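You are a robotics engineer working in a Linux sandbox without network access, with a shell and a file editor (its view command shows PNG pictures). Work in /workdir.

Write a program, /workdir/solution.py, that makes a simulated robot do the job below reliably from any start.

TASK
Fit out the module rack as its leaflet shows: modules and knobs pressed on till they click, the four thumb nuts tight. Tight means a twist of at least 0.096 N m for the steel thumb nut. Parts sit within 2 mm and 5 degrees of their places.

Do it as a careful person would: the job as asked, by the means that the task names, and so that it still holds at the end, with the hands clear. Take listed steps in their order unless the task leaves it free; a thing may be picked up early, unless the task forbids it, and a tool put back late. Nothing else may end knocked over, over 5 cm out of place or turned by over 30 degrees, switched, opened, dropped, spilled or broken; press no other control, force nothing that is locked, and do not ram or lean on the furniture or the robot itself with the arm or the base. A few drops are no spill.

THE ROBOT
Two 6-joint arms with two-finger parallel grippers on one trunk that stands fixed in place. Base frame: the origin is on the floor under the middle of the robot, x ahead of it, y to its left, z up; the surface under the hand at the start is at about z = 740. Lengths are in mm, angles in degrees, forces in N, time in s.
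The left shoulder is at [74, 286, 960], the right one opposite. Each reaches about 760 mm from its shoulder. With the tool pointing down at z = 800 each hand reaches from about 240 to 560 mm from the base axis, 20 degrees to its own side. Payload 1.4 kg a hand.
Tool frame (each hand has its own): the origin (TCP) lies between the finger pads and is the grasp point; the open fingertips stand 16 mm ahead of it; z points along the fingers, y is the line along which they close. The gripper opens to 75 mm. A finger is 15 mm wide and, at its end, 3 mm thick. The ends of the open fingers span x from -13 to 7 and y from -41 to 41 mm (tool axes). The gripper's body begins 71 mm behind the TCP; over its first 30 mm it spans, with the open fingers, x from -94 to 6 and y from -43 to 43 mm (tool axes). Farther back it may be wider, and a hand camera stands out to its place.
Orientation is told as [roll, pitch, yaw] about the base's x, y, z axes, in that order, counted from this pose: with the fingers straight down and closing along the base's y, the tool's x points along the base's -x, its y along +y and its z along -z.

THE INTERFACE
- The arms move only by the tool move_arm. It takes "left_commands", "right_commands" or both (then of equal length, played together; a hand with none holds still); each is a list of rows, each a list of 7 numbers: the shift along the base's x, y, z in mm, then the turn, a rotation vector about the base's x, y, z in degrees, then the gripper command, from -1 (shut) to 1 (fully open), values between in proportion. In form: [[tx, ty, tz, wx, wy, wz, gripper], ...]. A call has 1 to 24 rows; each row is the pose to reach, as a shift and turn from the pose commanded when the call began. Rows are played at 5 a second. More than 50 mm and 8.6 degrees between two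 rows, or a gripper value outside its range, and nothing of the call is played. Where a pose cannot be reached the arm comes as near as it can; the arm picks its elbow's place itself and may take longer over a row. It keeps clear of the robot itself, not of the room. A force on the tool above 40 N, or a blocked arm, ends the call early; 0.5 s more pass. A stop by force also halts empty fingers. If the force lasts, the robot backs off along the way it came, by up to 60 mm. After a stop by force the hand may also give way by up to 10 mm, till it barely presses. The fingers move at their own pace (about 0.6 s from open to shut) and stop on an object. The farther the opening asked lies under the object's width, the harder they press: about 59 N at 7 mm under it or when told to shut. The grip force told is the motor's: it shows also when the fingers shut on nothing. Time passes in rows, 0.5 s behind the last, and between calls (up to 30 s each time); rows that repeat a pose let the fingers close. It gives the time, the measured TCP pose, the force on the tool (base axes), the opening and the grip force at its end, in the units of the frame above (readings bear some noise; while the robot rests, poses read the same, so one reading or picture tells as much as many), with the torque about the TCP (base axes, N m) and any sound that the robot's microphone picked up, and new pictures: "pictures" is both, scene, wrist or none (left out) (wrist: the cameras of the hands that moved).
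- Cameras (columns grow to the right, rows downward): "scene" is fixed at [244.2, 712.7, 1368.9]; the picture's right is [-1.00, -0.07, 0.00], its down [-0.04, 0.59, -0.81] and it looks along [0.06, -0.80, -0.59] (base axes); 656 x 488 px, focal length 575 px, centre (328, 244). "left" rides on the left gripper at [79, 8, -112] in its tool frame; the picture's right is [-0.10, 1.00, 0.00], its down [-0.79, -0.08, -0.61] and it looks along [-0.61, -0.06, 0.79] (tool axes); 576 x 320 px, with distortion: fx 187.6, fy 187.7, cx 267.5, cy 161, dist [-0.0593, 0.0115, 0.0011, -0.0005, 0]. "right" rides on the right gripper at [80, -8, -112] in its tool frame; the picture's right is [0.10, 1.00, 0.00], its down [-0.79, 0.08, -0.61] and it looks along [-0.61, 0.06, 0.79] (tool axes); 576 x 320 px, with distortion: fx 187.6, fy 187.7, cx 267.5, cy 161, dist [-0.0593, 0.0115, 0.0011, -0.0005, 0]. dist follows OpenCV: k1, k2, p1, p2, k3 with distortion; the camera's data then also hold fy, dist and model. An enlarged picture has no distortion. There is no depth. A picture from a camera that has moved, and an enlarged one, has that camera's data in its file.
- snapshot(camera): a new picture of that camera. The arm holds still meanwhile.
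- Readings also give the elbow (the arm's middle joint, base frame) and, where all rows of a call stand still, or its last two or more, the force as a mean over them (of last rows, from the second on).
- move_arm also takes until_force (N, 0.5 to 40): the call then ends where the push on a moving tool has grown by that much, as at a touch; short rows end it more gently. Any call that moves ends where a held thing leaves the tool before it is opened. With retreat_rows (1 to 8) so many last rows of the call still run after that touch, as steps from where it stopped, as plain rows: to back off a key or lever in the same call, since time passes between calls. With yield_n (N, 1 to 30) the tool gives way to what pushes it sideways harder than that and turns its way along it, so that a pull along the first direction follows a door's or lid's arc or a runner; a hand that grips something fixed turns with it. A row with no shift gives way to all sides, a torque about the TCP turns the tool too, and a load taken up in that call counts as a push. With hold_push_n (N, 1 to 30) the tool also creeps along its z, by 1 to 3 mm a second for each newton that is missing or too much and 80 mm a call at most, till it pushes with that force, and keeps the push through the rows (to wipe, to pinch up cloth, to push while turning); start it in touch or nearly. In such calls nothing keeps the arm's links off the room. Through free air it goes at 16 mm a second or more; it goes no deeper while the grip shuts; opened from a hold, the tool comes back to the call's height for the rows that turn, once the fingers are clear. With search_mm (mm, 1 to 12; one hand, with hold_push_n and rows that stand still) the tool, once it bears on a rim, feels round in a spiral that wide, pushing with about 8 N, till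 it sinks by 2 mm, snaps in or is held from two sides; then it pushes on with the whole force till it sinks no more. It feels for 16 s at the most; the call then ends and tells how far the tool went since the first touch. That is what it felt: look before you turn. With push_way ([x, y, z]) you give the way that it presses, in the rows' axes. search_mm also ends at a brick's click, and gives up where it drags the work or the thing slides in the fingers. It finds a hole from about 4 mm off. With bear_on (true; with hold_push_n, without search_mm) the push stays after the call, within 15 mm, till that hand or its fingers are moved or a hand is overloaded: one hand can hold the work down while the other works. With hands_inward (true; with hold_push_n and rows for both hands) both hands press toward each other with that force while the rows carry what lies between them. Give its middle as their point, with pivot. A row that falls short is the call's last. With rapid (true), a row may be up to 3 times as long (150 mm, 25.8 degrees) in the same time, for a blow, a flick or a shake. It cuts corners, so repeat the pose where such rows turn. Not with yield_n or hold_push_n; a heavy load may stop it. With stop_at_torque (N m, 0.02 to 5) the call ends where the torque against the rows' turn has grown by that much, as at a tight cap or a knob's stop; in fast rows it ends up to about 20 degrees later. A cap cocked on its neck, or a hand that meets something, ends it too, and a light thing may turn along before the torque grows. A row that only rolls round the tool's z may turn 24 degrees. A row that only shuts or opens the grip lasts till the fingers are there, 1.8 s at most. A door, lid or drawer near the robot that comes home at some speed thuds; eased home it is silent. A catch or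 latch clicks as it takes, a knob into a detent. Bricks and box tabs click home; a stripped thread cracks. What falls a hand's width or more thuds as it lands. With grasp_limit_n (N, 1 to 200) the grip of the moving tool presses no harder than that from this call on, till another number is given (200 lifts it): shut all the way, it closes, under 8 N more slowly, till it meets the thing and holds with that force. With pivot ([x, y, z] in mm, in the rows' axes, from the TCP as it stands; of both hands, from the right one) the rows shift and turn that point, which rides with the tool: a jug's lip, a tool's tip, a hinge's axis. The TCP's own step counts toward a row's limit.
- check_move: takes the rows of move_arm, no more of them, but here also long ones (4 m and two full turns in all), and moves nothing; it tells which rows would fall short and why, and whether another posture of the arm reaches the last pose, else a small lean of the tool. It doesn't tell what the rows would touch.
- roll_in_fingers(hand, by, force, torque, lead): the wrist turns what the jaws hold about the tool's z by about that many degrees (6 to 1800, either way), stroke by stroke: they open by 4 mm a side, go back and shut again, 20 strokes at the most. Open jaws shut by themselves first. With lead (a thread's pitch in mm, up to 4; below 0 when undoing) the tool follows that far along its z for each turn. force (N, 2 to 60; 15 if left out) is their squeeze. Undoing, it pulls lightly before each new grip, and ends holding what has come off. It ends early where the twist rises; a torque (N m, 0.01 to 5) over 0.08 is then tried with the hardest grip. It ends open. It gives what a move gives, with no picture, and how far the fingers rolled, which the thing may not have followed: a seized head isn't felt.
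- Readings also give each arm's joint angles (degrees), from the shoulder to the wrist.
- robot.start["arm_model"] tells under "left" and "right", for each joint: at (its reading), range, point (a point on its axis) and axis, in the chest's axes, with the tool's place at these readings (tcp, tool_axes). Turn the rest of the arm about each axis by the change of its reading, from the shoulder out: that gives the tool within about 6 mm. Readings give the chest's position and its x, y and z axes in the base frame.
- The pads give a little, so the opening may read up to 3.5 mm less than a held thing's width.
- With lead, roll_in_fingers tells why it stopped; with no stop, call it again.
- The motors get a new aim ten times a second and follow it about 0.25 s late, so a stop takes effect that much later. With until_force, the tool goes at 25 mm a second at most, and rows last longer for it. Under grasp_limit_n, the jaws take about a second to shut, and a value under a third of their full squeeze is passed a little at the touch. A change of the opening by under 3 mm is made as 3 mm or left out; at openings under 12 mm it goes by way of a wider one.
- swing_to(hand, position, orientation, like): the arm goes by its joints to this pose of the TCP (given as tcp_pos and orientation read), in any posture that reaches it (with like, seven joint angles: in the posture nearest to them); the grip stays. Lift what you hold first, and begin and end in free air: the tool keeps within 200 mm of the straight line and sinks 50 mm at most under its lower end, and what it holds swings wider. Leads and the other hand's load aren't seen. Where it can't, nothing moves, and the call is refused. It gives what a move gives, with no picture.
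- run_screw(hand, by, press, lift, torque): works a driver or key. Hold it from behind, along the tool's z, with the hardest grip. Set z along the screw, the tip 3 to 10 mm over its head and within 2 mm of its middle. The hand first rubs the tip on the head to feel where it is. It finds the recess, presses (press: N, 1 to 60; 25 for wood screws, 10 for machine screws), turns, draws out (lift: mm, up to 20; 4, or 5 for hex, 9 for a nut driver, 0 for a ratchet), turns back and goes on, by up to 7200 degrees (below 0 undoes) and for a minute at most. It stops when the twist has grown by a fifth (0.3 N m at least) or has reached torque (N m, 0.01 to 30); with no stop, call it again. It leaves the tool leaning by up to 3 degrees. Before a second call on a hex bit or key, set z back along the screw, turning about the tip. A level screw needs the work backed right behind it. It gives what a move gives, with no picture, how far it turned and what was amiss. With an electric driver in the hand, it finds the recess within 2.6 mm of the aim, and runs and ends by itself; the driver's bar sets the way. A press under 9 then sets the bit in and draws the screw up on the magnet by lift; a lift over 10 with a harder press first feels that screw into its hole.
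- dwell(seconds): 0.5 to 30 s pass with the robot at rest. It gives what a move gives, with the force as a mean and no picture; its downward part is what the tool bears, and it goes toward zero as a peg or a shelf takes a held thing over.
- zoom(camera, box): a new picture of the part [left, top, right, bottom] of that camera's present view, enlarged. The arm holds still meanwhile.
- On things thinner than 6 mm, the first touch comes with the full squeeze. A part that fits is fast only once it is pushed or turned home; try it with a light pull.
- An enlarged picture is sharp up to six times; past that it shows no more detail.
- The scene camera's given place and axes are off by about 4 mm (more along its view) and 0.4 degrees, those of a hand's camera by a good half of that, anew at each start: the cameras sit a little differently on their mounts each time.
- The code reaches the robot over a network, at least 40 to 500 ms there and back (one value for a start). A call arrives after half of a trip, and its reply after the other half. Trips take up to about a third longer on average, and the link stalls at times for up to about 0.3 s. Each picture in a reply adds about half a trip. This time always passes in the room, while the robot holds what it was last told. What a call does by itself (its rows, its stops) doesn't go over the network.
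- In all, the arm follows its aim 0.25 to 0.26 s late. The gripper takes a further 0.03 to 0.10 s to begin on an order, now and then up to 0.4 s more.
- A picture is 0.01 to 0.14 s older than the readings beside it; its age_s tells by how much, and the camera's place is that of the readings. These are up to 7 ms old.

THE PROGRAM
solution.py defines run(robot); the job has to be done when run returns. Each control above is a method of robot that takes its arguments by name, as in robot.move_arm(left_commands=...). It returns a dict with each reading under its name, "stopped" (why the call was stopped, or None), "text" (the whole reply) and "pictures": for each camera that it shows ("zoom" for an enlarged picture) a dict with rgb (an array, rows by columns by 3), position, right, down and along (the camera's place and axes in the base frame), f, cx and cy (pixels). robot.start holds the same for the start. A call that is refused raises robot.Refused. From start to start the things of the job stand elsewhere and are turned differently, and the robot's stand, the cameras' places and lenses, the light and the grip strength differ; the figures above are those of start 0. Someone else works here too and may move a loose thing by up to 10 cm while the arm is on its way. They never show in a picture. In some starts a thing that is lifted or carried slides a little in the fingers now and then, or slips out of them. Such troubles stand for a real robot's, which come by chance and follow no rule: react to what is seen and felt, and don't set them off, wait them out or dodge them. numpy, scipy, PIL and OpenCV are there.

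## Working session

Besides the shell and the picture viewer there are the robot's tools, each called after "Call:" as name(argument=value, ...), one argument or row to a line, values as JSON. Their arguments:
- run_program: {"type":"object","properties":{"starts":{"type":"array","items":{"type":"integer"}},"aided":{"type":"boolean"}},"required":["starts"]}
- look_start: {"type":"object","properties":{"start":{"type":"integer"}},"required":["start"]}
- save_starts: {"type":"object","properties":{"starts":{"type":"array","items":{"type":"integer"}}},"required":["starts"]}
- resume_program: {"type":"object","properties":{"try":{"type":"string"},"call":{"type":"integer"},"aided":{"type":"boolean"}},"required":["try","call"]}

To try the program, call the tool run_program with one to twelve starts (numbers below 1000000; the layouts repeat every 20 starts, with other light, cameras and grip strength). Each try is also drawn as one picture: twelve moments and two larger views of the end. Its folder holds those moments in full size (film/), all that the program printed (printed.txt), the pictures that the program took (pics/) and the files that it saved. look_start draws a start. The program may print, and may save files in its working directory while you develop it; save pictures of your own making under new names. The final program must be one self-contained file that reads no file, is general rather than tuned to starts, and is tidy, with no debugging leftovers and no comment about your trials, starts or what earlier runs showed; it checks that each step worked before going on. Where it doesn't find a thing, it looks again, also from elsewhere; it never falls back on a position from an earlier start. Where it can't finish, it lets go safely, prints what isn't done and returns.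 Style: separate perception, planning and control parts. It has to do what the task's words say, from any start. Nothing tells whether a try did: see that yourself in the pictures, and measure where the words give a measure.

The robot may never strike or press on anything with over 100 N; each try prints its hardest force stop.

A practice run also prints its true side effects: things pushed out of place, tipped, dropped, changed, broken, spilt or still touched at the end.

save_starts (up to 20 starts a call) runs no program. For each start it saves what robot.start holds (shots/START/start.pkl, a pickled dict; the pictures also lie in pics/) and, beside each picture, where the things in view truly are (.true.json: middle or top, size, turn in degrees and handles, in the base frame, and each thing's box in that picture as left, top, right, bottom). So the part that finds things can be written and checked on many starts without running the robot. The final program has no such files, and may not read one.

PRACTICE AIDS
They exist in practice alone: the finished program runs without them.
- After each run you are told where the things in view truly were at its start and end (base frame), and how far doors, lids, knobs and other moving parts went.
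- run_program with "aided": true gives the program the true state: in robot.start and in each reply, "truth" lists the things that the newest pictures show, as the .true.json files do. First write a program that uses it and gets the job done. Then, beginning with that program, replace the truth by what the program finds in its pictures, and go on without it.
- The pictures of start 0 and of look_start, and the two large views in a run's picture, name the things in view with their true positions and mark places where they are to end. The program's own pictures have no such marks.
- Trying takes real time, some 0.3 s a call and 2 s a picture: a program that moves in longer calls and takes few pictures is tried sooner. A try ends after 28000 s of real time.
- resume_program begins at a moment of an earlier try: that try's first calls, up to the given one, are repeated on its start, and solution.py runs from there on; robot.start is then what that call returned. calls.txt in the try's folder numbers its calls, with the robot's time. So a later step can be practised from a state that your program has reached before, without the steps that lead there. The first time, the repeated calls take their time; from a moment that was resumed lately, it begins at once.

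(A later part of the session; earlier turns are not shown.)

```bash
cd /workdir && cat src/p2_view.py src/p3_world.py
```

```text
# ======================================================================================================
# Perception: pictures and edges
# ======================================================================================================

# Hue and its spread in degrees, and the least saturation, of the coloured materials in white light.
HUES = {"red": (1, 9, 0.40), "blue": (216, 20, 0.30), "yellow": (48, 6.5, 0.50), "green": (122, 24, 0.25),
        "brown": (16, 14, 0.20), "wood": (33, 8, 0.25)}
PIXEL_MIDDLE = 0.5


def material_odds(rgb):
    """How well each white-balanced colour suits each material, from 0 to 1; the materials are the last axis."""
    flat = np.ascontiguousarray(rgb, np.float32).reshape(1, -1, 3)
    hue, saturation, value = cv2.cvtColor(np.maximum(flat, 0), cv2.COLOR_RGB2HSV)[0].T
    chroma = saturation * value
    vividness = chroma / np.minimum(value + 6, 140)             # glare adds white to a colour
    gloom = np.clip(0.9 - value / 45, 0, 0.5)                   # in deep shade any colour is possible
    odds = np.ones((len(hue), len(MATERIALS)), np.float32)
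    for name, (middle, spread, least) in HUES.items():
        off = (hue - middle + 180) % 360 - 180
        odds[:, MATERIAL[name]] = np.maximum(np.exp(-0.5 * off ** 2 / (spread ** 2 + (120 / (chroma + 2)) ** 2))
                                             * np.clip(0.5 + (vividness - least) / 0.3, 0, 1), gloom)
    plain = np.clip(0.5 + (0.27 - chroma / (value + 20)) / 0.25, 0, 1)
    odds[:, MATERIAL["grey"]] = plain
    odds[:, MATERIAL["dark"]] = np.maximum(plain, np.clip(1.5 - value / 40, 0, 1)) * np.clip(2 - value / 90, 0.2, 1)
    return odds.reshape(rgb.shape[:-1] + (len(MATERIALS),))


def white_of(rgb):
    """The colour cast of a picture that shows much of the grey board: its commonest near-neutral colour."""
    colours = cv2.blur(np.asarray(rgb, np.float32), (5, 5))[::4, ::4].reshape(-1, 3)
    colours = colours[(colours.min(1) > 45) & (colours.max(1) < 235)]
    colours /= colours.mean(1, keepdims=True)
    white = np.array([1.04, 1.0, 0.96])
    for width in np.geomspace(0.07, 0.025, 12):
        weight = np.exp(-0.5 * ((colours - white) ** 2).sum(1) / width ** 2)
        white = (weight @ colours + white) / (weight.sum() + 1)
    return white


def camera_pose(data):
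    U, _, V = np.linalg.svd(np.array([data["right"], data["down"], data["along"]], float).T)
    return pose(data["position"], U @ V)


def edge_contrast(step, brightness):
    contrast = step / (6 + 0.12 * brightness)
    return contrast ** 2 / (1 + contrast ** 2)


class Picture:
    """A picture free of distortion and colour cast, and the pose T of its camera (x right, y down, z along)."""

    def __init__(self, data, white):
        self.f, self.centre = float(data["f"]), np.array([data["cx"], data["cy"]], float) - PIXEL_MIDDLE
        image = np.asarray(data["rgb"])
        if data.get("dist") is not None:
            K = np.array([[self.f, 0, self.centre[0]], [0, self.f, self.centre[1]], [0, 0, 1]])
            lens = K.copy()
            lens[1, 1] = data.get("fy", self.f)
            image = cv2.undistort(image, lens, np.asarray(data["dist"], float), None, K)
        self.image = (image / white).astype(np.float32)
        self.T = camera_pose(data)
        self.hand = None                # the gripper's shape and pose when the picture was taken

    @property
    def size(self):
        return np.array(self.image.shape[1::-1])

    @property
    def eye(self):
        return self.T[:3, 3]

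    def around(self, point, radius, grain=0.0):
        """The part that shows a ball round a point, shrunk till a pixel spans grain mm; None if it is out of view."""
        pixel, depth = self.project(point)
        if depth < 40:
            return None
        half = 12 + 1.3 * radius * self.f / depth
        low, high = np.maximum(pixel - half, 0).astype(int), np.minimum(pixel + half, self.size).astype(int)
        scale = min(1.0, depth / (self.f * grain + 1e-9))
        if (scale * (high - low)).min() < 14:
            return None
        part = copy.copy(self)
        part.image = cv2.resize(self.image[low[1]:high[1], low[0]:high[0]], None, fx=scale, fy=scale,
                                interpolation=cv2.INTER_AREA)
        part.f, part.centre = self.f * scale, (self.centre - low + PIXEL_MIDDLE) * scale - PIXEL_MIDDLE
        return part

    def project(self, points):
        """Pixels and depths of points."""
        local = (points - self.eye) @ self.T[:3, :3]
        return self.centre + self.f * local[..., :2] / np.maximum(local[..., 2:], 1e-3), local[..., 2]

    def rays(self, pixels):
        pixels = np.asarray(pixels, float)
        flat = (pixels - self.centre) / self.f
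        return unit(np.concatenate([flat, np.ones(pixels.shape[:-1] + (1,))], -1) @ self.T[:3, :3].T)

    def on_level(self, pixels, z):
        rays = self.rays(pixels)
        return self.eye + rays * ((z - self.eye[2]) / np.minimum(rays[..., 2:], -1e-3))

    def holds(self, pixels, margin=0.0):
        return ((pixels >= margin) & (pixels <= self.size - 1 - margin)).all(-1)

    def at(self, pixels, image=None):
        pixels = np.asarray(pixels, np.float32)
        return cv2.remap(self.image if image is None else image, pixels[..., 0], pixels[..., 1], cv2.INTER_LINEAR,
                         borderMode=cv2.BORDER_REPLICATE)


def cast(origin, rays, solids):
    """Traces unit rays through (shape, pose) pairs: distance, pair's number, solid's number and material."""
    distance = np.full(len(rays), np.inf)
    owner, part, material = np.full(len(rays), -1), np.full(len(rays), -1), np.zeros(len(rays), int)
    for k, (shape, T) in enumerate(solids):
        to_middle = carry(T, shape.middle) - origin
        gap = to_middle @ to_middle - shape.radius ** 2
        near = np.flatnonzero(rays @ to_middle > np.sqrt(gap)) if gap > 0 else np.arange(len(rays))
        if len(near):
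            t, solid = shape.hits((origin - T[:3, 3]) @ T[:3, :3], rays[near] @ T[:3, :3])
            closer = t < distance[near]
            near, solid = near[closer], solid[closer]
            distance[near], owner[near], part[near], material[near] = t[closer], k, solid, shape.materials[solid]
    return distance, owner, part, material


class Edges:
    """Points on those edges of some solids that a picture should show, and where it does show them."""

    CHOICES = 3

    def __init__(self, picture, solids, wanted, pitch=9.0):
        self.picture = picture
        eye, found = picture.eye, []
        for k in wanted:
            shape, T = solids[k]
            span = max(np.linalg.norm(carry(T, shape.middle) - eye), 0.8 * shape.radius)
            spacing = np.clip(pitch * span / picture.f, shape.radius / 40, shape.radius / 5)
            points, tangents, steps = shape.edge_points(carry(inverse(T), eye), spacing)
            found.append((carry(T, points), tangents @ T[:3, :3].T, points + steps, np.full(len(points), k)))
        points, tangents, local, owner = (np.concatenate(column) for column in zip(*found))
        pixels, depth = picture.project(points)
        along = picture.project(points + 0.1 * tangents)[0] - pixels
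        keep = picture.holds(pixels, 6) & (depth > 30) & (np.linalg.norm(along, axis=1) * depth > 0.02 * picture.f)
        points, local, owner, pixels, along = points[keep], local[keep], owner[keep], pixels[keep], unit(along[keep])
        normal = np.c_[-along[:, 1], along[:, 0]]
        probes = pixels + np.array([0, -2, 2, -5, 5])[:, None, None] * normal
        distance, hit, part, material = (a.reshape(5, -1) for a in
                                         cast(eye, picture.rays(probes.reshape(-1, 2)), solids))
        range_ = np.linalg.norm(points - eye, axis=1)
        shown = (distance[0] > range_ - 0.4) & ~((distance[3:] < range_ - 12) & (hit[3:] != owner)).any(0)
        outline = np.abs(np.minimum(distance[1], 5e3) - np.minimum(distance[2], 5e3)) > 4 + 12 * range_ / picture.f
        crease = (material[1] == material[2]) & ~outline & (hit[1] == hit[2])
        shown &= ~(crease & (part[1] != part[2]))
        self.local, self.owner, self.normal, self.range = local[shown], owner[shown], normal[shown], range_[shown]
        self.round = np.array([not shape.corners for shape, _ in solids])[self.owner]
        self.trust = np.where(material[1] == material[2], np.where(crease, 0.3, 0.6), 1.0)[shown]
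        self.before, self.after = material[1][shown], material[2][shown]
        self.darker_first = 1.0 * (self.before == MATERIAL["dark"]) - (self.after == MATERIAL["dark"])
        self.pixels = picture.project(self.points([T for _, T in solids]))[0]
        self.offset = self.strength = np.zeros((len(self.pixels), self.CHOICES))

    def points(self, poses):
        T = np.asarray(poses)[self.owner]
        return np.einsum("nij,nj->ni", T[:, :3, :3], self.local) + T[:, :3, 3]

    def search(self, reach):
        """Finds the best steps in colour along each normal, judged by the materials that belong on both sides."""
        if len(self.pixels) == 0:
            return self
        widest = int(np.ceil(np.max(reach)))
        across = np.arange(-widest - 4, widest + 5)
        line = self.pixels[:, None] + across[None, :, None] * self.normal[:, None]
        tangent = np.c_[self.normal[:, 1], -self.normal[:, 0]][:, None]
        profile = sum(self.picture.at(line + k * tangent) for k in (-1.5, -0.5, 0.5, 1.5)) / 4
        width, rows = profile.shape[1] - 6, np.arange(len(line))
        one, two, three = (profile[:, 3 + k:3 + k + width] - profile[:, 3 - k:3 - k + width] for k in (1, 2, 3))
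        step = np.linalg.norm(0.55 * one + 0.35 * two + 0.1 * three, axis=2)
        near, far = (profile[:, :width] + profile[:, 1:width + 1]) / 2, (profile[:, 5:-1] + profile[:, 6:]) / 2
        suits = ((0.1 + 0.9 * material_odds(near)[rows, :, self.before])
                 * (0.1 + 0.9 * material_odds(far)[rows, :, self.after]))
        suits *= np.where((far - near).sum(2) * self.darker_first[:, None] < 0, 0.3, 1.0)
        score = (suits * edge_contrast(step, (near + far).mean(2)))[:, 1:-1]
        left, middle, right = step[:, :-2], step[:, 1:-1], step[:, 2:]
        score *= ((middle > left) & (middle >= right) & self.picture.holds(line[:, 4:-4], 2)
                  & (np.abs(across[4:-4]) <= np.reshape(reach, (-1, 1))))
        exact = across[4:-4] + 0.5 * (left - right) / np.minimum(left - 2 * middle + right, -1e-6)
        best = np.argsort(-score, axis=1)[:, :self.CHOICES]
        self.strength = np.take_along_axis(score, best, 1)
        self.offset = np.where(self.strength > 0, np.take_along_axis(exact, best, 1), 0.0)
        return self

    def compare(self, poses, sigma):
        """For each point: its miss of its likeliest edge in pixels, the weight of that match, and the rate at
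        which a twist of its solid moves it across the edge."""
        picture, points = self.picture, self.points(poses)
        pixels, depth = picture.project(points)
        slant = -((pixels - picture.centre) * self.normal).sum(1) / picture.f
        rate = (np.c_[self.normal, slant] * (picture.f / np.maximum(depth, 1))[:, None]) @ picture.T[:3, :3].T
        miss = self.offset - ((pixels - self.pixels) * self.normal).sum(1, keepdims=True)
        odds = self.strength * np.exp(-0.5 * (miss / np.reshape(sigma, (-1, 1))) ** 2)
        total = odds.sum(1)
        frames = np.asarray(poses)[self.owner, :3]
        turning, spin = np.cross(points - frames[..., 3], rate), frames[..., 2] * self.round[:, None]
        turning -= spin * (turning * spin).sum(1, keepdims=True)        # a round thing looks the same however it is spun
        return (odds * miss).sum(1) / (total + 1e-9), total / (total + 0.12), np.c_[rate, turning]

    def noise(self):
        """The error of a point in pixels. Those of one solid err together, so many count for no more than a few."""
        counts = np.bincount(self.owner, self.trust)[self.owner]
        return np.hypot(0.35, 0.12 * self.picture.f / self.range) * np.sqrt((1 + counts / 25) / self.trust)


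# ======================================================================================================
# Perception: where the hands and the things truly are
# ======================================================================================================

POOR_MATCH = 0.3        # with fewer of its edges found, a thing is not where it is thought to be


def spread(shift, turn, about=np.zeros(3)):
    """The covariance of a twist from deviations in mm and degrees, the turn being about a given point."""
    M = lever(-np.asarray(about, float))
    return M @ np.diag(np.r_[np.broadcast_to(shift, 3), np.broadcast_to(turn, 3) * DEG] ** 2) @ M.T


def both_axes(R):
    return np.kron(np.eye(2), R)


class Thing:
    """A rigid thing. Its pose is kept relative to its parent: another thing, a hand's name, or None for the room."""

    def __init__(self, kind, colour, shape):
        self.kind, self.colour, self.shape = kind, colour, shape
        self.parent, self.local = None, None
        self.slot = None                # its place in the covariance
        self.sure = False               # whether it has been looked at closely where it lies
        self.score = 0.0                # how well it matched when it was found
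        self.doubts = 0                 # in how many pictures on end it has not matched
        self.last_place = None
        self.fitted = False
        self.misses = []                # tool axes with which it could not be picked up

    @property
    def found(self):
        return self.local is not None

    @property
    def loose(self):
        return self.found and self.parent is None

    @property
    def round(self):
        return self.kind in RADIUS

    def __str__(self):
        noun = {"large": "large knob", "small": "small knob", "nut": "thumb nut"}.get(self.kind, self.kind)
        return f"{self.colour} {noun}" if self.colour else noun


class ArmErrors:
    """How a hand's true pose departs from what its motors read."""

    OFFSET, STAND, FLEX, PLAY, SLACK, MOUNT = (slice(k, k + 6) for k in range(0, 36, 6))
    COUNT = 36
    PRIOR = np.r_[np.array([2, 1, 1, 3, 3, 3]) * DEG, 7, 7, 7, np.full(3, 1.5 * DEG),
                  np.array([0, 0.04, 0.06, 0.25, 0.4, 0]) * DEG, np.array([0.1, 0.05, 0.05, 0.1, 0.1, 0.1]) * DEG,
                  np.full(3, 0.6), np.full(3, 0.15 * DEG), np.full(3, 3.0), np.full(3, 0.25 * DEG)]
    STAND_CENTRE = np.array([400.0, 0.0, 850.0])
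    MASSES = np.array([1.2, 1.0, 0.5, 0.4, 0.7])

    def __init__(self, hand):
        self.hand = hand
        self.values = np.zeros(self.COUNT)
        self.values[self.FLEX] = np.array([0, 0.05, 0.1, 0.55, 0.8, 0]) * DEG
        self.values[self.PLAY] = -np.array([0.18, 0.05, 0.05, 0.05, 0.05, 0.05]) * DEG

    def weight_torques(self, q):
        points, axes, T = joint_frames(self.hand, q)
        lumps = np.vstack([(points[1:4] + points[2:5]) / 2, points[4], carry(T, [-40, 0, -90])])
        torques = np.einsum("jlc,jc->jl", np.cross(lumps - points[:, None], -EZ), axes) * self.MASSES * 9.81e-3
        return np.triu(torques, -1).sum(1)

    def bend(self, q, sense):
        return self.values[self.OFFSET] + self.values[self.FLEX] * self.weight_torques(q) + self.values[self.PLAY] * sense

    def stand(self):
        return nudged(pose(self.STAND_CENTRE), self.values[self.STAND]) @ pose(-self.STAND_CENTRE)

    def tool(self, q, sense):
        """The true pose of the tool when the motors read q and last turned in the given senses."""
        return nudged(self.stand() @ forward(self.hand, q + self.bend(q, sense)), self.values[self.SLACK])

    def rate(self, q, sense):
        """The twist of the tool for a change in each of the values."""
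        J = both_axes(self.stand()[:3, :3]) @ jacobian(self.hand, q + self.bend(q, sense))
        return np.hstack([J, lever(self.tool(q, sense)[:3, 3] - self.STAND_CENTRE), J * self.weight_torques(q),
                          J * sense, np.eye(6), np.zeros((6, 6))])

    def rough_joints(self, T):
        """The readings at which the tool has these true poses, to within a degree; for stacks of poses."""
        return joints_for(self.hand, inverse(self.stand()) @ T) - self.values[self.OFFSET]

    def joints(self, T, sense=0.0):
        """The readings at which the tool has this true pose; NaN out of reach."""
        true = joints_for(self.hand, inverse(self.stand()) @ nudged(T, -self.values[self.SLACK]))
        return true - self.bend(true - self.values[self.OFFSET], sense)


class World:
    """One Kalman filter over the errors of both arms and the poses of all things, fed by edges in pictures."""

    def __init__(self, mounts):
        self.mounts = mounts
        self.errors = {hand: ArmErrors(hand) for hand in HANDS}
        self.arm_slot = {hand: slice(k * ArmErrors.COUNT, (k + 1) * ArmErrors.COUNT) for k, hand in enumerate(HANDS)}
        self.joints, self.sense = {}, {hand: np.zeros(6) for hand in HANDS}
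        self.rack, self.board = Thing("rack", None, rack_shape()), Thing("board", None, board_shape())
        self.modules = {colour: Thing("module", colour, module_shape(colour)) for colour in COLOURS}
        self.knobs = [Thing(size, colour, knob_shape(size, colour)) for size in SHAFT_X for colour in COLOURS]
        self.nuts = [Thing("nut", None, nut_shape()) for _ in COLOURS]
        self.parts = [*self.modules.values(), *self.nuts, *self.knobs]
        self.things = [self.rack, self.board, *self.parts]
        for k, thing in enumerate(self.things):
            thing.slot = slice(2 * ArmErrors.COUNT + 6 * k, 2 * ArmErrors.COUNT + 6 * k + 6)
        self.P = np.diag(np.r_[ArmErrors.PRIOR, ArmErrors.PRIOR, np.zeros(6 * len(self.things))] ** 2)

    def pose(self, item):
        """The true pose of a thing or of a hand's tool."""
        if item is None:
            return np.eye(4)
        if item in HANDS:
            return self.errors[item].tool(self.joints[item], self.sense[item])
        return self.pose(item.parent) @ item.local

    def middle(self, thing):
        return carry(self.pose(thing), thing.shape.middle)

    def held(self, hand):
        return next((thing for thing in self.parts if thing.parent == hand), None)

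    def camera(self, hand):
        return self.pose(hand) @ self.mount(hand)

    def mount(self, hand):
        return nudged(self.mounts[hand], self.errors[hand].values[ArmErrors.MOUNT])

    def solids(self, but=()):
        return [(thing.shape, self.pose(thing)) for thing in self.things if thing.found and thing not in but]

    def rate(self, item):
        """The twist of a thing or a tool, in the room's axes, for a change in each of the filter's values."""
        rate = np.zeros((6, len(self.P)))
        if item in HANDS:
            rate[:, self.arm_slot[item]] = self.errors[item].rate(self.joints[item], self.sense[item])
        elif item is not None:
            R = self.pose(item.parent)[:3, :3]
            rate = lever(R @ item.local[:3, 3]) @ self.rate(item.parent)
            rate[:, item.slot] = both_axes(R)
        return rate

    def relative_rate(self, thing, base):
        return self.rate(thing) - lever((self.pose(thing) - self.pose(base))[:3, 3]) @ self.rate(base)

    def camera_rate(self, hand):
        R = self.pose(hand)[:3, :3]
        rate = lever(R @ self.mount(hand)[:3, 3]) @ self.rate(hand)
        rate[:, self.arm_slot[hand]][:, ArmErrors.MOUNT] = both_axes(R)
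        return rate

    def put(self, thing, local, covariance, parent=None):
        """Starts the estimate of a thing afresh."""
        thing.parent, thing.local, thing.doubts = parent, local, 0
        self.P[thing.slot, :] = self.P[:, thing.slot] = 0
        self.P[thing.slot, thing.slot] = covariance

    def hand_over(self, thing, parent):
        """Keeps a thing's pose relative to another parent from now on."""
        T, base = self.pose(thing), self.pose(parent)
        change = np.eye(len(self.P))
        change[thing.slot] = both_axes(base[:3, :3].T) @ self.relative_rate(thing, parent)
        self.P = change @ self.P @ change.T
        thing.parent, thing.local = parent, inverse(base) @ T

    def forget(self, thing):
        thing.last_place = self.middle(thing) if thing.found else thing.last_place
        self.put(thing, None, 0.0)
        thing.sure, thing.fitted, thing.score = False, False, 0.0

    def loosen(self, thing, shift, turn):
        """Allows for a move of a thing, of so many mm and degrees along and about the room's axes."""
        T, axes = self.pose(thing), both_axes(self.pose(thing.parent)[:3, :3])
        self.P[thing.slot, thing.slot] += axes.T @ spread(shift, turn, T[:3, :3] @ thing.shape.middle) @ axes

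    def felt(self, thing, base, gap):
        """Takes in that a thing touched another when it was thought to be gap above it."""
        row = self.relative_rate(thing, base)[2]
        gain = self.P @ row / (row @ self.P @ row + 0.35 ** 2)
        self.apply(-gain * gap)
        self.P -= np.outer(gain, row @ self.P)

    def anchor(self, thing):
        """Takes a thing's pose as exact, so that the frame of all estimates stops drifting."""
        shared = self.P[:, thing.slot]
        self.P = self.P - shared @ np.linalg.solve(shared[thing.slot], shared.T)

    def floor(self, point):
        """The height of the board or the table under a point."""
        over = np.abs(carry(inverse(self.pose(self.board)), point)[..., :2]) < BOARD_HALF
        return np.where(over.all(-1), BOARD_Z, TABLE_Z)

    def arm_moved(self, hand, q):
        """Notes a new reading. What the error model misses at one posture is forgotten on the way to the next."""
        step = q - self.joints.get(hand, q)
        self.joints[hand] = q
        play = np.maximum(-self.errors[hand].values[ArmErrors.PLAY], 0.05 * DEG)
        self.sense[hand] = np.clip(self.sense[hand] + step / play, -1, 1)
        kept = np.exp(-np.linalg.norm(step) / (40 * DEG))
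        rows = np.arange(len(self.P))[self.arm_slot[hand]][ArmErrors.SLACK]
        self.errors[hand].values[ArmErrors.SLACK] *= kept
        self.P[rows, :] *= kept
        self.P[:, rows] *= kept
        self.P[rows, rows] += (1 - kept ** 2) * ArmErrors.PRIOR[ArmErrors.SLACK] ** 2

    def apply(self, step):
        for hand in HANDS:
            self.errors[hand].values = self.errors[hand].values + step[self.arm_slot[hand]]
        for thing in self.things:
            if thing.found:
                thing.local = nudged(thing.local, step[thing.slot])

    def state(self):
        return [errors.values for errors in self.errors.values()], [thing.local for thing in self.things]

    def restore(self, state):
        for errors, values in zip(self.errors.values(), state[0]):
            errors.values = values
        for thing, local in zip(self.things, state[1]):
            thing.local = local

    def seen_at(self, hand, thing, seen, covariance):
        """Takes in that a thing was seen at this pose in the axes of a hand's camera."""
        total = np.zeros(len(self.P))
        for _ in range(4):
            T, camera = self.pose(thing), self.camera(hand)
            G = self.rate(thing) - lever(T[:3, 3] - camera[:3, 3]) @ self.camera_rate(hand)
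            gain = self.P @ G.T @ np.linalg.inv(G @ self.P @ G.T + covariance)
            step = gain @ (twist_to(T, camera @ seen) + G @ total) - total
            self.apply(step)
            total += step
        self.P -= gain @ G @ self.P

    def observe(self, picture, hand, opening):
        """Refines all estimates by a picture of a hand's camera. Returns how well each thing in view matched."""
        things, before = [thing for thing in self.things if thing.found], self.state()
        gripper = hand_shape(opening)
        P, scores = self.fit_edges(picture, hand, gripper, things, things)
        sound = [thing for thing in things if scores.get(thing, 1) > POOR_MATCH]
        if len(sound) < len(things):
            self.restore(before)
            P = self.fit_edges(picture, hand, gripper, things, sound)[0]
        self.P = (P + P.T) / 2
        picture.T, picture.hand = self.camera(hand), (gripper, self.pose(hand))
        return scores

    def fit_edges(self, picture, hand, gripper, things, trusted):
        items, shapes = things + [hand], [thing.shape for thing in things] + [gripper]
        wanted = [k for k, item in enumerate(items) if item in trusted or item == hand]
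        total, identity = np.zeros(len(self.P)), np.eye(len(self.P))

        def poses():
            picture.T = self.camera(hand)
            return [self.pose(item) for item in items]

        for first in (True, False):
            now, camera_rate = poses(), self.camera_rate(hand)
            edges = Edges(picture, list(zip(shapes, now)), wanted)
            G = np.array([self.rate(item) - lever(T[:3, 3] - picture.eye) @ camera_rate for item, T in zip(items, now)])
            for k in np.flatnonzero([shape.radius < 30 for shape in shapes]):
                ray = unit(now[k][:3, 3] - picture.eye)         # the size of a small thing tells too little of its range
                G[k, :3] -= np.outer(ray, ray @ G[k, :3])
            rows = np.einsum("ni,nij->nj", edges.compare(now, 1.0)[2], G[edges.owner])
            doubt = np.sqrt(np.maximum(((rows @ self.P) * rows).sum(1), 0))
            reach = np.clip(3 * doubt + 3, 3, 16 if first else 4)
            edges.search(reach)
            noise = edges.noise()
            for share in np.linspace(1, 0, 7 if first else 3):
                sigma = 0.9 * (reach / 2) ** share
                miss, weight, _ = edges.compare(poses(), sigma)
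                weight = weight / (noise * sigma / 0.9) ** 2
                gain = np.linalg.solve(identity + self.P @ (rows.T @ (rows * weight[:, None])), identity)
                step = gain @ (self.P @ (rows.T @ (weight * miss)) - total)
                self.apply(step)
                total += step
        weight = edges.compare(poses(), 1.0)[1]
        matched, due = (np.bincount(edges.owner, w, len(items)) for w in (weight * edges.trust, edges.trust))
        return gain @ self.P, {thing: matched[k] / due[k] for k, thing in enumerate(things) if due[k] >= 8}
```

```bash
cd /workdir && cat src/p4_find.py src/p5_terrain.py
```

```text
# ======================================================================================================
# Perception: finding and recognising things
# ======================================================================================================

class Cues:
    """Maps of how well each pixel of a picture suits an edge in each of eight directions, and each material."""

    def __init__(self, picture):
        self.picture, image = picture, picture.image
        gx, gy = (cv2.Sobel(image, cv2.CV_32F, *order, scale=0.25) for order in ((1, 0), (0, 1)))
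        xx, xy, yy = (gx * gx).sum(2), (gx * gy).sum(2), (gy * gy).sum(2)
        steps = np.sqrt(np.abs(np.dstack([c * c * xx + 2 * c * s * xy + s * s * yy for c, s in
                                          ((np.cos(a), np.sin(a)) for a in np.arange(8) * np.pi / 8)])))
        along = (steps / (steps.max(2, keepdims=True) + 1e-6)) ** 4
        self.edge = cv2.GaussianBlur(along * edge_contrast(steps, image.mean(2, keepdims=True)), (0, 0), 0.7)
        self.odds = 0.1 + 0.9 * material_odds(image)

    def votes(self, shape, T, others, shifts):
        """The support for a shape at each of some shifts from a pose, and the most that it could have."""
        picture = self.picture
        edges = Edges(picture, [(shape, T), picture.hand, *others], [0], pitch=4)
        pixels = picture.project(edges.points([T]) + shifts[:, None])[0]
        heading = np.round(np.arctan2(edges.normal[:, 1], edges.normal[:, 0]) * 8 / np.pi).astype(int) % 8
        support = picture.holds(pixels) * edges.trust
        for side, cue, channel in ((0, self.edge, heading), (-2, self.odds, edges.before), (2, self.odds, edges.after)):
            spot = np.clip(np.round(pixels + side * edges.normal).astype(int), 0, picture.size - 1)
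            support = support * cue[spot[..., 1], spot[..., 0], channel]
        return support.sum(1), edges.trust.sum()


def level_shifts(span, step):
    steps = np.arange(-np.ceil(span / step), np.ceil(span / step) + 1) * step
    return np.array([(x, y, 0.0) for x in steps for y in steps])


def best_guesses(shape, poses, others, pictures, span, count):
    """Slides a shape from each of some poses over the level; returns the poses that the pictures support best."""
    grain = np.clip(shape.radius / 18, 0.9, 4.5)
    middles = np.array([carry(T, shape.middle) for T in poses])
    extent = np.linalg.norm(middles - middles.mean(0), axis=1).max() + shape.radius + 1.4 * span
    parts = [picture.around(middles.mean(0), extent, grain) for picture in pictures]
    cues, shifts, guesses = [Cues(part) for part in parts if part], level_shifts(span, 1.3 * grain), []
    for T in poses if cues else []:
        support, due = (sum(column) for column in zip(*(cue.votes(shape, T, others, shifts) for cue in cues)))
        guesses.append((support.max() / (due + 15), shifted(T, shifts[support.argmax()])))
    return [T for _, T in sorted(guesses, key=lambda guess: -guess[0])[:count]]


class Fit:
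    """A shape's pose, refined from a guess by its edges in some pictures, and how well these match."""

    CAMERA_SLOP = 0.8       # how far the pictures may disagree about a place

    def __init__(self, shape, guess, prior, others, pictures):
        self.shape, self.T = shape, guess
        stiffness = np.eye(6 + 3 * len(pictures)) / self.CAMERA_SLOP ** 2
        stiffness[:6, :6] = np.linalg.inv(prior)
        offsets, slop = np.zeros((len(pictures), 3)), np.clip(shape.radius / 7, 2.5, 10)
        for reach_mm in (slop, slop / 2.5):
            middle, views = carry(self.T, shape.middle), []
            for k, picture in enumerate(pictures):
                part = picture.around(middle, shape.radius + reach_mm, max(0.25, reach_mm / 8))
                if part:
                    reach = max(3, reach_mm * part.f / np.linalg.norm(middle - part.eye))
                    edges = Edges(part, [(shape, shifted(self.T, offsets[k])), part.hand, *others], [0], pitch=6)
                    views += [(k, edges.search(reach), reach, edges.noise())] if len(edges.pixels) else []
            for share in np.linspace(1, 0, 5):
                H, pull = stiffness, stiffness @ np.r_[twist_to(self.T, guess), -offsets.ravel()]
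                for k, edges, reach, noise in views:
                    sigma = 0.9 * (reach / 2) ** share
                    miss, weight, rate = edges.compare([shifted(self.T, offsets[k])], sigma)
                    weight = weight / (noise * sigma / 0.9) ** 2
                    rate = np.hstack([rate, np.kron(np.arange(len(pictures)) == k, rate[:, :3])])
                    H, pull = H + rate.T @ (rate * weight[:, None]), pull + rate.T @ (weight * miss)
                step = np.linalg.solve(H, pull)
                self.T, offsets = nudged(self.T, step[:6]), offsets + step[6:].reshape(-1, 3)
        self.covariance = np.linalg.inv(H)[:6, :6]
        matched = sum(edges.compare([shifted(self.T, offsets[k])], 0.9)[1] @ edges.trust for k, edges, _, _ in views)
        self.score = matched / (8 + sum(edges.trust.sum() for _, edges, _, _ in views))


def find_rack(world, picture):
    """The best fit of the rack in a picture whose camera may be several degrees off."""
    shape = world.rack.shape
    poses = [pose((x, y, BOARD_Z), rots(2, yaw * DEG)) for x in range(360, 700, 90) for y in range(-225, 230, 90)
             for yaw in range(-18, 19, 6)]
    guesses = best_guesses(shape, poses, [], [picture], 45, 6)
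    return max((Fit(shape, T, spread(20, 5), [], [picture]) for T in guesses), key=lambda fit: fit.score, default=None)


def find_held(world, thing, picture):
    """The best fit of a thing that may have slid down or swung between the fingers."""
    tool, T, others = world.pose(thing.parent), world.pose(thing), world.solids([thing])
    pads = carry(tool, GRIP_POINT)
    poses = [pose(pads - slide * EZ, rot(swing * DEG * tool[:3, 1])) @ shifted(T, -pads)
             for slide in (0, 2, 4, 6, 9, 12) for swing in (0, -5, 5, -12, 12, -22, 22)]
    fits = [Fit(thing.shape, guess, spread((1, 1, 2), 2, guess[:3, :3] @ thing.shape.middle), others, [picture])
            for guess in best_guesses(thing.shape, poses, others, [picture], 1, 6)]
    return max(fits, key=lambda fit: fit.score - 0.2 * np.linalg.norm(twist_to(T, fit.T)[3:]), default=None)


LYING_MODULE = 88 * DEG
SEARCH_AREA = np.array([[-262.0, -365.0], [160.0, 385.0]])        # where parts can lie, in the rack's frame


def resting(shape, R, middle, floor):
    """The pose of a shape that is turned by R and rests on a level, with its middle over a point."""
    return pose((*(middle - R @ shape.middle)[:2], floor - (shape.skin @ R[2]).min()), R)


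def likely_poses(world, thing, place):
    """The poses in which a thing may rest at a place, by kind of rest, each kind with its spread."""
    floors = np.unique(world.floor(place + level_shifts(17, 17)))

    def poses(turns, yaws):
        return [resting(thing.shape, rots(2, yaw) @ R, place, floor) for floor in levels for R in turns
                for yaw in np.linspace(0, 2 * np.pi, yaws, endpoint=False)]

    if thing.kind == "module":
        levels = [BOARD_Z]
        return [(poses([np.eye(3)], 36), spread((8, 8, 0.3), (0.3, 0.3, 8))),
                (poses(rots(0, [LYING_MODULE, -LYING_MODULE]), 36), spread((8, 8, 1.5), (2, 2, 8), 30 * EZ))]
    levels, flat = floors, spread((3, 3, 0.3), (0.5, 0.5, 15))
    kinds = [(poses([np.eye(3)], 1), flat), (poses([rots(0, np.pi)], 1), flat), (poses([rots(0, np.pi / 2)], 16), flat)]
    if len(floors) > 1:
        levels = [TABLE_Z]
        kinds.append((poses(rots(0, np.array([35, 145]) * DEG), 4), spread((3, 3, 1.5), 8)))
    return kinds


def best_views(pictures, place, others, count):
    """The pictures that show a place best, from directions as different as there are."""
    rated = []
    for picture in pictures:
        pixel, depth = picture.project(place)
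        ray = place - picture.eye
        hidden = cast(picture.eye, unit(ray + level_shifts(5, 5)), [picture.hand, (STAND, np.eye(4)), *others])[0] < np.linalg.norm(ray) - 25
        if depth > 0 and picture.holds(pixel, 10) and hidden.mean() < 0.5:
            rated.append([min(picture.f / depth, 2.5) * (1 - hidden.mean()), picture, ray])
    chosen = []
    while rated and len(chosen) < count:
        _, picture, ray = rated.pop(int(np.argmax([entry[0] for entry in rated])))
        chosen.append(picture)
        for entry in rated:
            entry[0] *= min(1.0, 0.4 + angle_between(ray, entry[2]))
    return chosen


def same_rest(thing, A, B):
    """Whether two poses of a thing are about the same; a round thing may be spun about its axis."""
    turn = np.linalg.norm(twist_to(A, B)[3:]) if thing.kind == "module" else angle_between(A[:3, 2], B[:3, 2])
    return turn < 25 * DEG and np.linalg.norm(carry(A, thing.shape.middle) - carry(B, thing.shape.middle)) < 12


class Verdict:
    """Which of some things lies at a place, and how: the best fit, and its lead over any other answer."""

    def __init__(self, world, things, place, pictures, span):
        others, fits = world.solids(but=things), []
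        self.views = best_views(pictures, place, others, 3)
        for thing in things if self.views else []:
            for poses, prior in likely_poses(world, thing, place):
                guesses = best_guesses(thing.shape, poses, others, self.views, span, min(4, len(poses)))
                fits += [(Fit(thing.shape, T, prior, others, self.views), thing) for T in guesses]
        fits.sort(key=lambda entry: -entry[0].score)
        self.score = self.lead = 0.0
        if fits:
            self.fit, self.thing = fits[0]
            rivals = [fit.score for fit, thing in fits if thing is not self.thing or not same_rest(thing, fit.T, self.fit.T)]
            self.score = self.fit.score
            self.lead = self.score - max(rivals, default=0.0)


def unexplained(world, picture):
    """For each pixel: the point that it shows a little over the floor, and whether no known thing is in the way."""
    step = 3
    pixels = np.stack(np.meshgrid(*(np.arange(1, n + 2, step) for n in picture.size)), -1)
    solids = [(world.board.shape, world.pose(world.board)), picture.hand, (STAND, np.eye(4)), *world.solids([world.board])]
    _, owner, _, material = cast(picture.eye, picture.rays(pixels.reshape(-1, 2)), solids)
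    taken = ((owner > 0) | ((owner == 0) & (material == MATERIAL["any"]))).reshape(pixels.shape[:2]).astype(np.uint8)
    taken = cv2.dilate(np.kron(taken, np.ones((step, step), np.uint8)), np.ones((5, 5), np.uint8))
    width, height = picture.size
    points = picture.on_level(np.stack(np.meshgrid(np.arange(width), np.arange(height)), -1), BOARD_Z + 5)
    in_rack = carry(inverse(world.pose(world.rack)), points)[..., :2]
    return points, (taken[:height, :width] == 0) & ((in_rack > SEARCH_AREA[0]) & (in_rack < SEARCH_AREA[1])).all(-1)


def pixel_areas(points):
    return np.linalg.norm(np.cross(np.gradient(points, axis=0), np.gradient(points, axis=1)), axis=2)


def module_spots(world, picture, colour):
    """The middles of large patches of a colour, each with its area."""
    points, free = unexplained(world, picture)
    patch = free & (material_odds(cv2.blur(picture.image, (3, 3)))[..., MATERIAL[colour]] > 0.6)
    count, labels = cv2.connectedComponents(patch.astype(np.uint8))
    areas = np.bincount(labels.ravel(), pixel_areas(points).ravel(), count)
    return [(areas[k], picture.on_level(np.argwhere(labels == k).mean(0)[::-1], BOARD_Z + 30))
            for k in range(1, count) if areas[k] > 1500]


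def small_spots(world, picture):
    """Small patches that stand out from the floor round them: strength, place, and the colours that they have."""
    points, free = unexplained(world, picture)
    if not free.any():
        return []
    areas = pixel_areas(points)
    grain = np.sqrt(np.median(areas[free]))
    image = cv2.GaussianBlur(picture.image, (0, 0), 0.8)
    floor = cv2.medianBlur(np.clip(image, 0, 255).astype(np.uint8), 2 * int(np.clip(22 / grain, 8, 45)) + 1)
    odd = np.minimum(np.abs(np.log((image + 10) / (floor + 10.0))).max(2), 0.5) * free
    odd = cv2.GaussianBlur(odd.astype(np.float32), (0, 0), 4.5 / grain)
    peaks = (odd >= cv2.dilate(odd, np.ones((2 * int(9 / grain) + 1,) * 2, np.uint8))) & (odd > 0.09) & free
    odds, spots = material_odds(image), []
    for row, column in np.argwhere(peaks):
        near = free & (np.abs(points - points[row, column]).max(2) < 14)
        colours = [colour for colour in COLOURS if areas[near] @ (odds[near, MATERIAL[colour]] > 0.55) > 35]
        floor_z = world.floor(points[row, column])
        spots.append((odd[row, column], picture.on_level([column, row], floor_z + 7), colours))
    return spots


# ======================================================================================================
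# Planning: free room, ways and viewpoints
# ======================================================================================================

STAND_FRONT, STAND_TOP = 163.0, 858.0


def stand_shape():
    """The robot's platform and the feet of its arms, in the base frame."""
    shape = Shape().box((0, STAND_FRONT), (-436, 436), (TABLE_Z, STAND_TOP), "dark")
    for hand in HANDS:
        shape.cylinder(*arm_base(hand)[:2], 62, (TABLE_Z, 1020), "dark")
    return shape.done()


def bench_shape():
    """Room left to the other things on the bench, in the rack's frame: leaflets, shirts, walls and boxes."""
    shape = Shape().block((150, 450, -700, 300, -10), (310, 450, -700, 300, 270), "any")
    shape.box((-245, 160), (-700, -355), (-10, 32), "any").box((-240, -100), (357, 700), (-10, 42), "any")
    shape.box((-600, 450), (-850, -650), (-10, 900), "any").box((350, 600), (-700, 800), (-10, 900), "any")
    return shape.box((-100, 70), (372, 700), (-10, 57), "any").box((70, 450), (355, 700), (-10, 68), "any").done(200)


STAND, BENCH = stand_shape(), bench_shape()
FINGER_POINTS = np.vstack([finger_blocks(Shape(), 0, [1], slice(3, 6)).done().surface(4.0),
                           finger_blocks(Shape(), 0, [1], slice(0, 4)).done().surface(7.0)])
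BODY_POINTS = np.vstack([Shape().box((-98, 10), (-47, 47), (-95, -67), "dark").done().surface(12.0),
                         Shape().cylinder(-44, 0, 34, (-200, -100), "dark").done().surface(25.0),
                         Shape().box((-10, 70), (-10, 14), (-130, -112), "dark").done().surface(12.0)])
CAMERA_POINTS = Shape().box((-14, 14), (-14, 14), (-25, 3), "dark").done().surface(9.0)


def hand_points(mount, opening):
    """Points on the outside of a hand, in its tool frame; the body and the camera are given some reserve."""
    finger = FINGER_POINTS + opening / 2 * EY
    return np.vstack([finger, finger * [1, -1, 1], BODY_POINTS, carry(mount, CAMERA_POINTS)])


class Terrain:
    """A map of heights. What lies above it can be reached from straight overhead."""

    CELL, CORNER, CELLS = 2.0, np.array([0.0, -700.0]), np.array([500, 700])
    MARGINS = (1.0, 2.5, 4.5, 7.0, 10.0)
    reliefs = {}            # for each shape: the pose at which it was last mapped, the cells, and its heights there

    def __init__(self, solids):
        self.height = np.full(self.CELLS, TABLE_Z, np.float32)
        for shape, T in solids:
            cells, heights = self.relief(shape, T)
            self.height[cells] = np.maximum(self.height[cells], heights)
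        self.grown = []
        for margin in self.MARGINS:
            offsets = np.arange(-5, 6) * self.CELL
            disc = np.hypot(offsets, offsets[:, None]) <= margin + self.CELL / 2
            self.grown.append(cv2.dilate(self.height, disc.astype(np.uint8)))

    def relief(self, shape, T):
        outline, known = carry(T, shape.skin), self.reliefs.get(shape)
        if known is None or np.abs(carry(known[0], shape.skin) - outline).max() > 0.2 + shape.radius / 250:
            low, high = self.cells(outline.min(0) - self.CELL), self.cells(outline.max(0) + self.CELL)
            cells, sky = np.s_[low[0]:high[0] + 1, low[1]:high[1] + 1], carry(T, shape.middle) + 1e6 * EZ
            ground = self.CORNER + (np.mgrid[cells].reshape(2, -1).T + 0.5) * self.CELL
            rays = unit(np.c_[ground, np.full(len(ground), BOARD_Z)] - sky)
            heights = [sky[2] + some[:, 2] * shape.hits(carry(inverse(T), sky), some @ T[:3, :3])[0]
                       for some in np.array_split(rays, 1 + len(rays) // 5000)]
            known = self.reliefs[shape] = T, cells, np.concatenate(heights).reshape(self.height[cells].shape)
        return known[1:]

    def cells(self, points):
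        index = np.clip(((points[..., :2] - self.CORNER) / self.CELL).astype(int), 0, self.CELLS - 1)
        return index[..., 0], index[..., 1]

    def at(self, points):
        return self.height[self.cells(points)]

    def room(self, poses, points):
        """For each pose of a body given by points: the widest margin that it keeps sideways, 0 if it collides."""
        room = np.zeros(len(poses))
        for first in range(0, len(poses), 400):
            placed = carry_all(poses[first:first + 400], points)
            (i, j), z = self.cells(placed), placed[..., 2]
            body, point = np.nonzero(self.grown[-1][i, j] >= z)
            i, j, z, kept = i[body, point], j[body, point], z[body, point], room[first:first + 400]
            kept[:] = self.MARGINS[-1]
            for narrower, grown in reversed(list(zip((0, *self.MARGINS), self.grown))):
                kept[body[grown[i, j] >= z]] = narrower
        return room

    def lift_needed(self, poses, points):
        """How far each pose lies too low for travel, which passes over any loose thing, known or not."""
        placed = carry_all(poses, points)
        return (np.maximum(self.grown[-1][self.cells(placed)], BOARD_Z + 70) + 15 - placed[..., 2]).max(1)

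    def sight(self, eyes, targets):
        """How well each target is seen from its eye, from 0 to 1: near, steep and unhidden is best."""
        rays = eyes - targets
        range_, slant = np.linalg.norm(rays, axis=1), rays / np.maximum(rays[:, 2:], 1.0)
        worth = np.clip(rays[:, 2] / range_ / 0.6, 0, 1) ** 2 / (1 + (range_ / 330) ** 4)
        for rise in (14, 24, 36, 48, 58, 68, 85, 97):
            points = targets + rise * slant
            worth *= self.at(points) < points[:, 2]
        return worth

    def shown(self, picture, targets):
        """How well a picture shows each target."""
        pixels, depth = picture.project(targets)
        beside_hand = cast(picture.eye, unit(targets - picture.eye), [picture.hand])[1] < 0
        return self.sight(picture.eye, targets) * (picture.holds(pixels, 10) & (depth > 0) & beside_hand)


def terrain_of(world, but=(), extra=()):
    held = [thing for thing in world.things if thing.parent in HANDS]
    solids = [(STAND, np.eye(4)), *world.solids([*but, *held]), *extra]
    return Terrain(solids + ([(BENCH, world.pose(world.rack))] if world.rack.found else []))


HIGH_POSTURE = np.array([0, 0, 76]) * DEG
PARKED = np.array([20, -25, 15, 84, 0, 0]) * DEG


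def joint_steps(hand, waypoints, pace=1.0):
    """Cuts a way through joint space into steps that each fit in one row."""
    path = []
    for a, b in zip(waypoints, waypoints[1:]):
        twists = np.array([jacobian(hand, a + share * (b - a)) @ (b - a) for share in (0, 0.5, 1)])
        count = max(np.linalg.norm(twists[:, :3], axis=1).max() / 32,
                    np.linalg.norm(twists[:, 3:], axis=1).max() / (6 * DEG))
        path += list(np.linspace(a, b, int(np.ceil(count / pace)) + 1)[1:])
    return path


def plan_way(errors, terrain, start, goal, points):
    """Readings that lead from start to goal, raising the hand on the way as far as it has to."""
    ways = []
    for share in (0, 0.15, 0.3, 0.5, 0.75, 1):
        a, b = start.copy(), goal.copy()
        for q in (a, b):
            q[1:4] += share * (HIGH_POSTURE - q[1:4])
        path = joint_steps(errors.hand, [start, a, b, goal])
        knots = np.array([start, *path])
        samples = np.vstack([knots, (knots[1:] + knots[:-1]) / 2])
        tools = np.array([errors.tool(q, 0.0) for q in samples])
        low, ends = terrain.lift_needed(tools, points), [0, len(path)]
        away = np.linalg.norm(tools[:, None, :2, 3] - tools[ends, :2, 3], axis=2)
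        ways.append((np.maximum(low - np.maximum(low[ends] + 2 - 0.4 * away, 0).max(1), 0).sum(), path))
        if ways[-1][0] == 0:
            break
    return min(ways, key=lambda way: way[0])[1]


LOOKING_WIDTH = 24.0                                           # the opening at which the fingers hide least
SURVEY_WINDOW = np.array([[-0.74, -0.84], [0.74, -0.03]])      # what a survey picture covers, in tangents of angles
CLOSE_WINDOW = np.array([[-0.9, -0.7], [0.9, -0.15]])          # where a thing may lie for a close look


class Viewpoints:
    """A random choice of poses that a hand can take, with its camera in a box."""

    def __init__(self, world, terrain, hand, low, high, count, rng):
        eyes, mount = rng.uniform(low, high, (count, 3)), world.mount(hand)
        heading = np.arctan2(*(eyes - arm_base(hand))[:, 1::-1].T)
        axes = tool_axes(heading + rng.uniform(-105, 105, count) * DEG, rng.uniform(-35, 35, count) * DEG)
        poses = poses_of(eyes - axes @ mount[:3, 3], axes)
        poses = poses[joint_room(world.errors[hand].rough_joints(poses)) > 3 * DEG]
        self.poses = poses[terrain.lift_needed(poses, hand_points(mount, 40)[::7]) < -5]
        self.joints = world.errors[hand].rough_joints(self.poses)
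        self.nearness = np.exp(-np.abs(self.joints - world.joints[hand]).max(1) / 8)
        self.hand, self.terrain, self.cameras = hand, terrain, self.poses @ mount
        self.eyes = self.cameras[:, :3, 3]

    def worth(self, targets, window):
        """How well each pose (rows) shows each target (columns) within a window of its picture."""
        local = (targets - self.eyes[:, None]) @ self.cameras[:, :3, :3]
        flat = local[..., :2] / np.maximum(local[..., 2:], 1.0)
        i, j = np.nonzero(((flat > window[0]) & (flat < window[1])).all(-1))
        worth = np.zeros(flat.shape[:2])
        worth[i, j] = self.terrain.sight(self.eyes[i], targets[j])
        return worth
```

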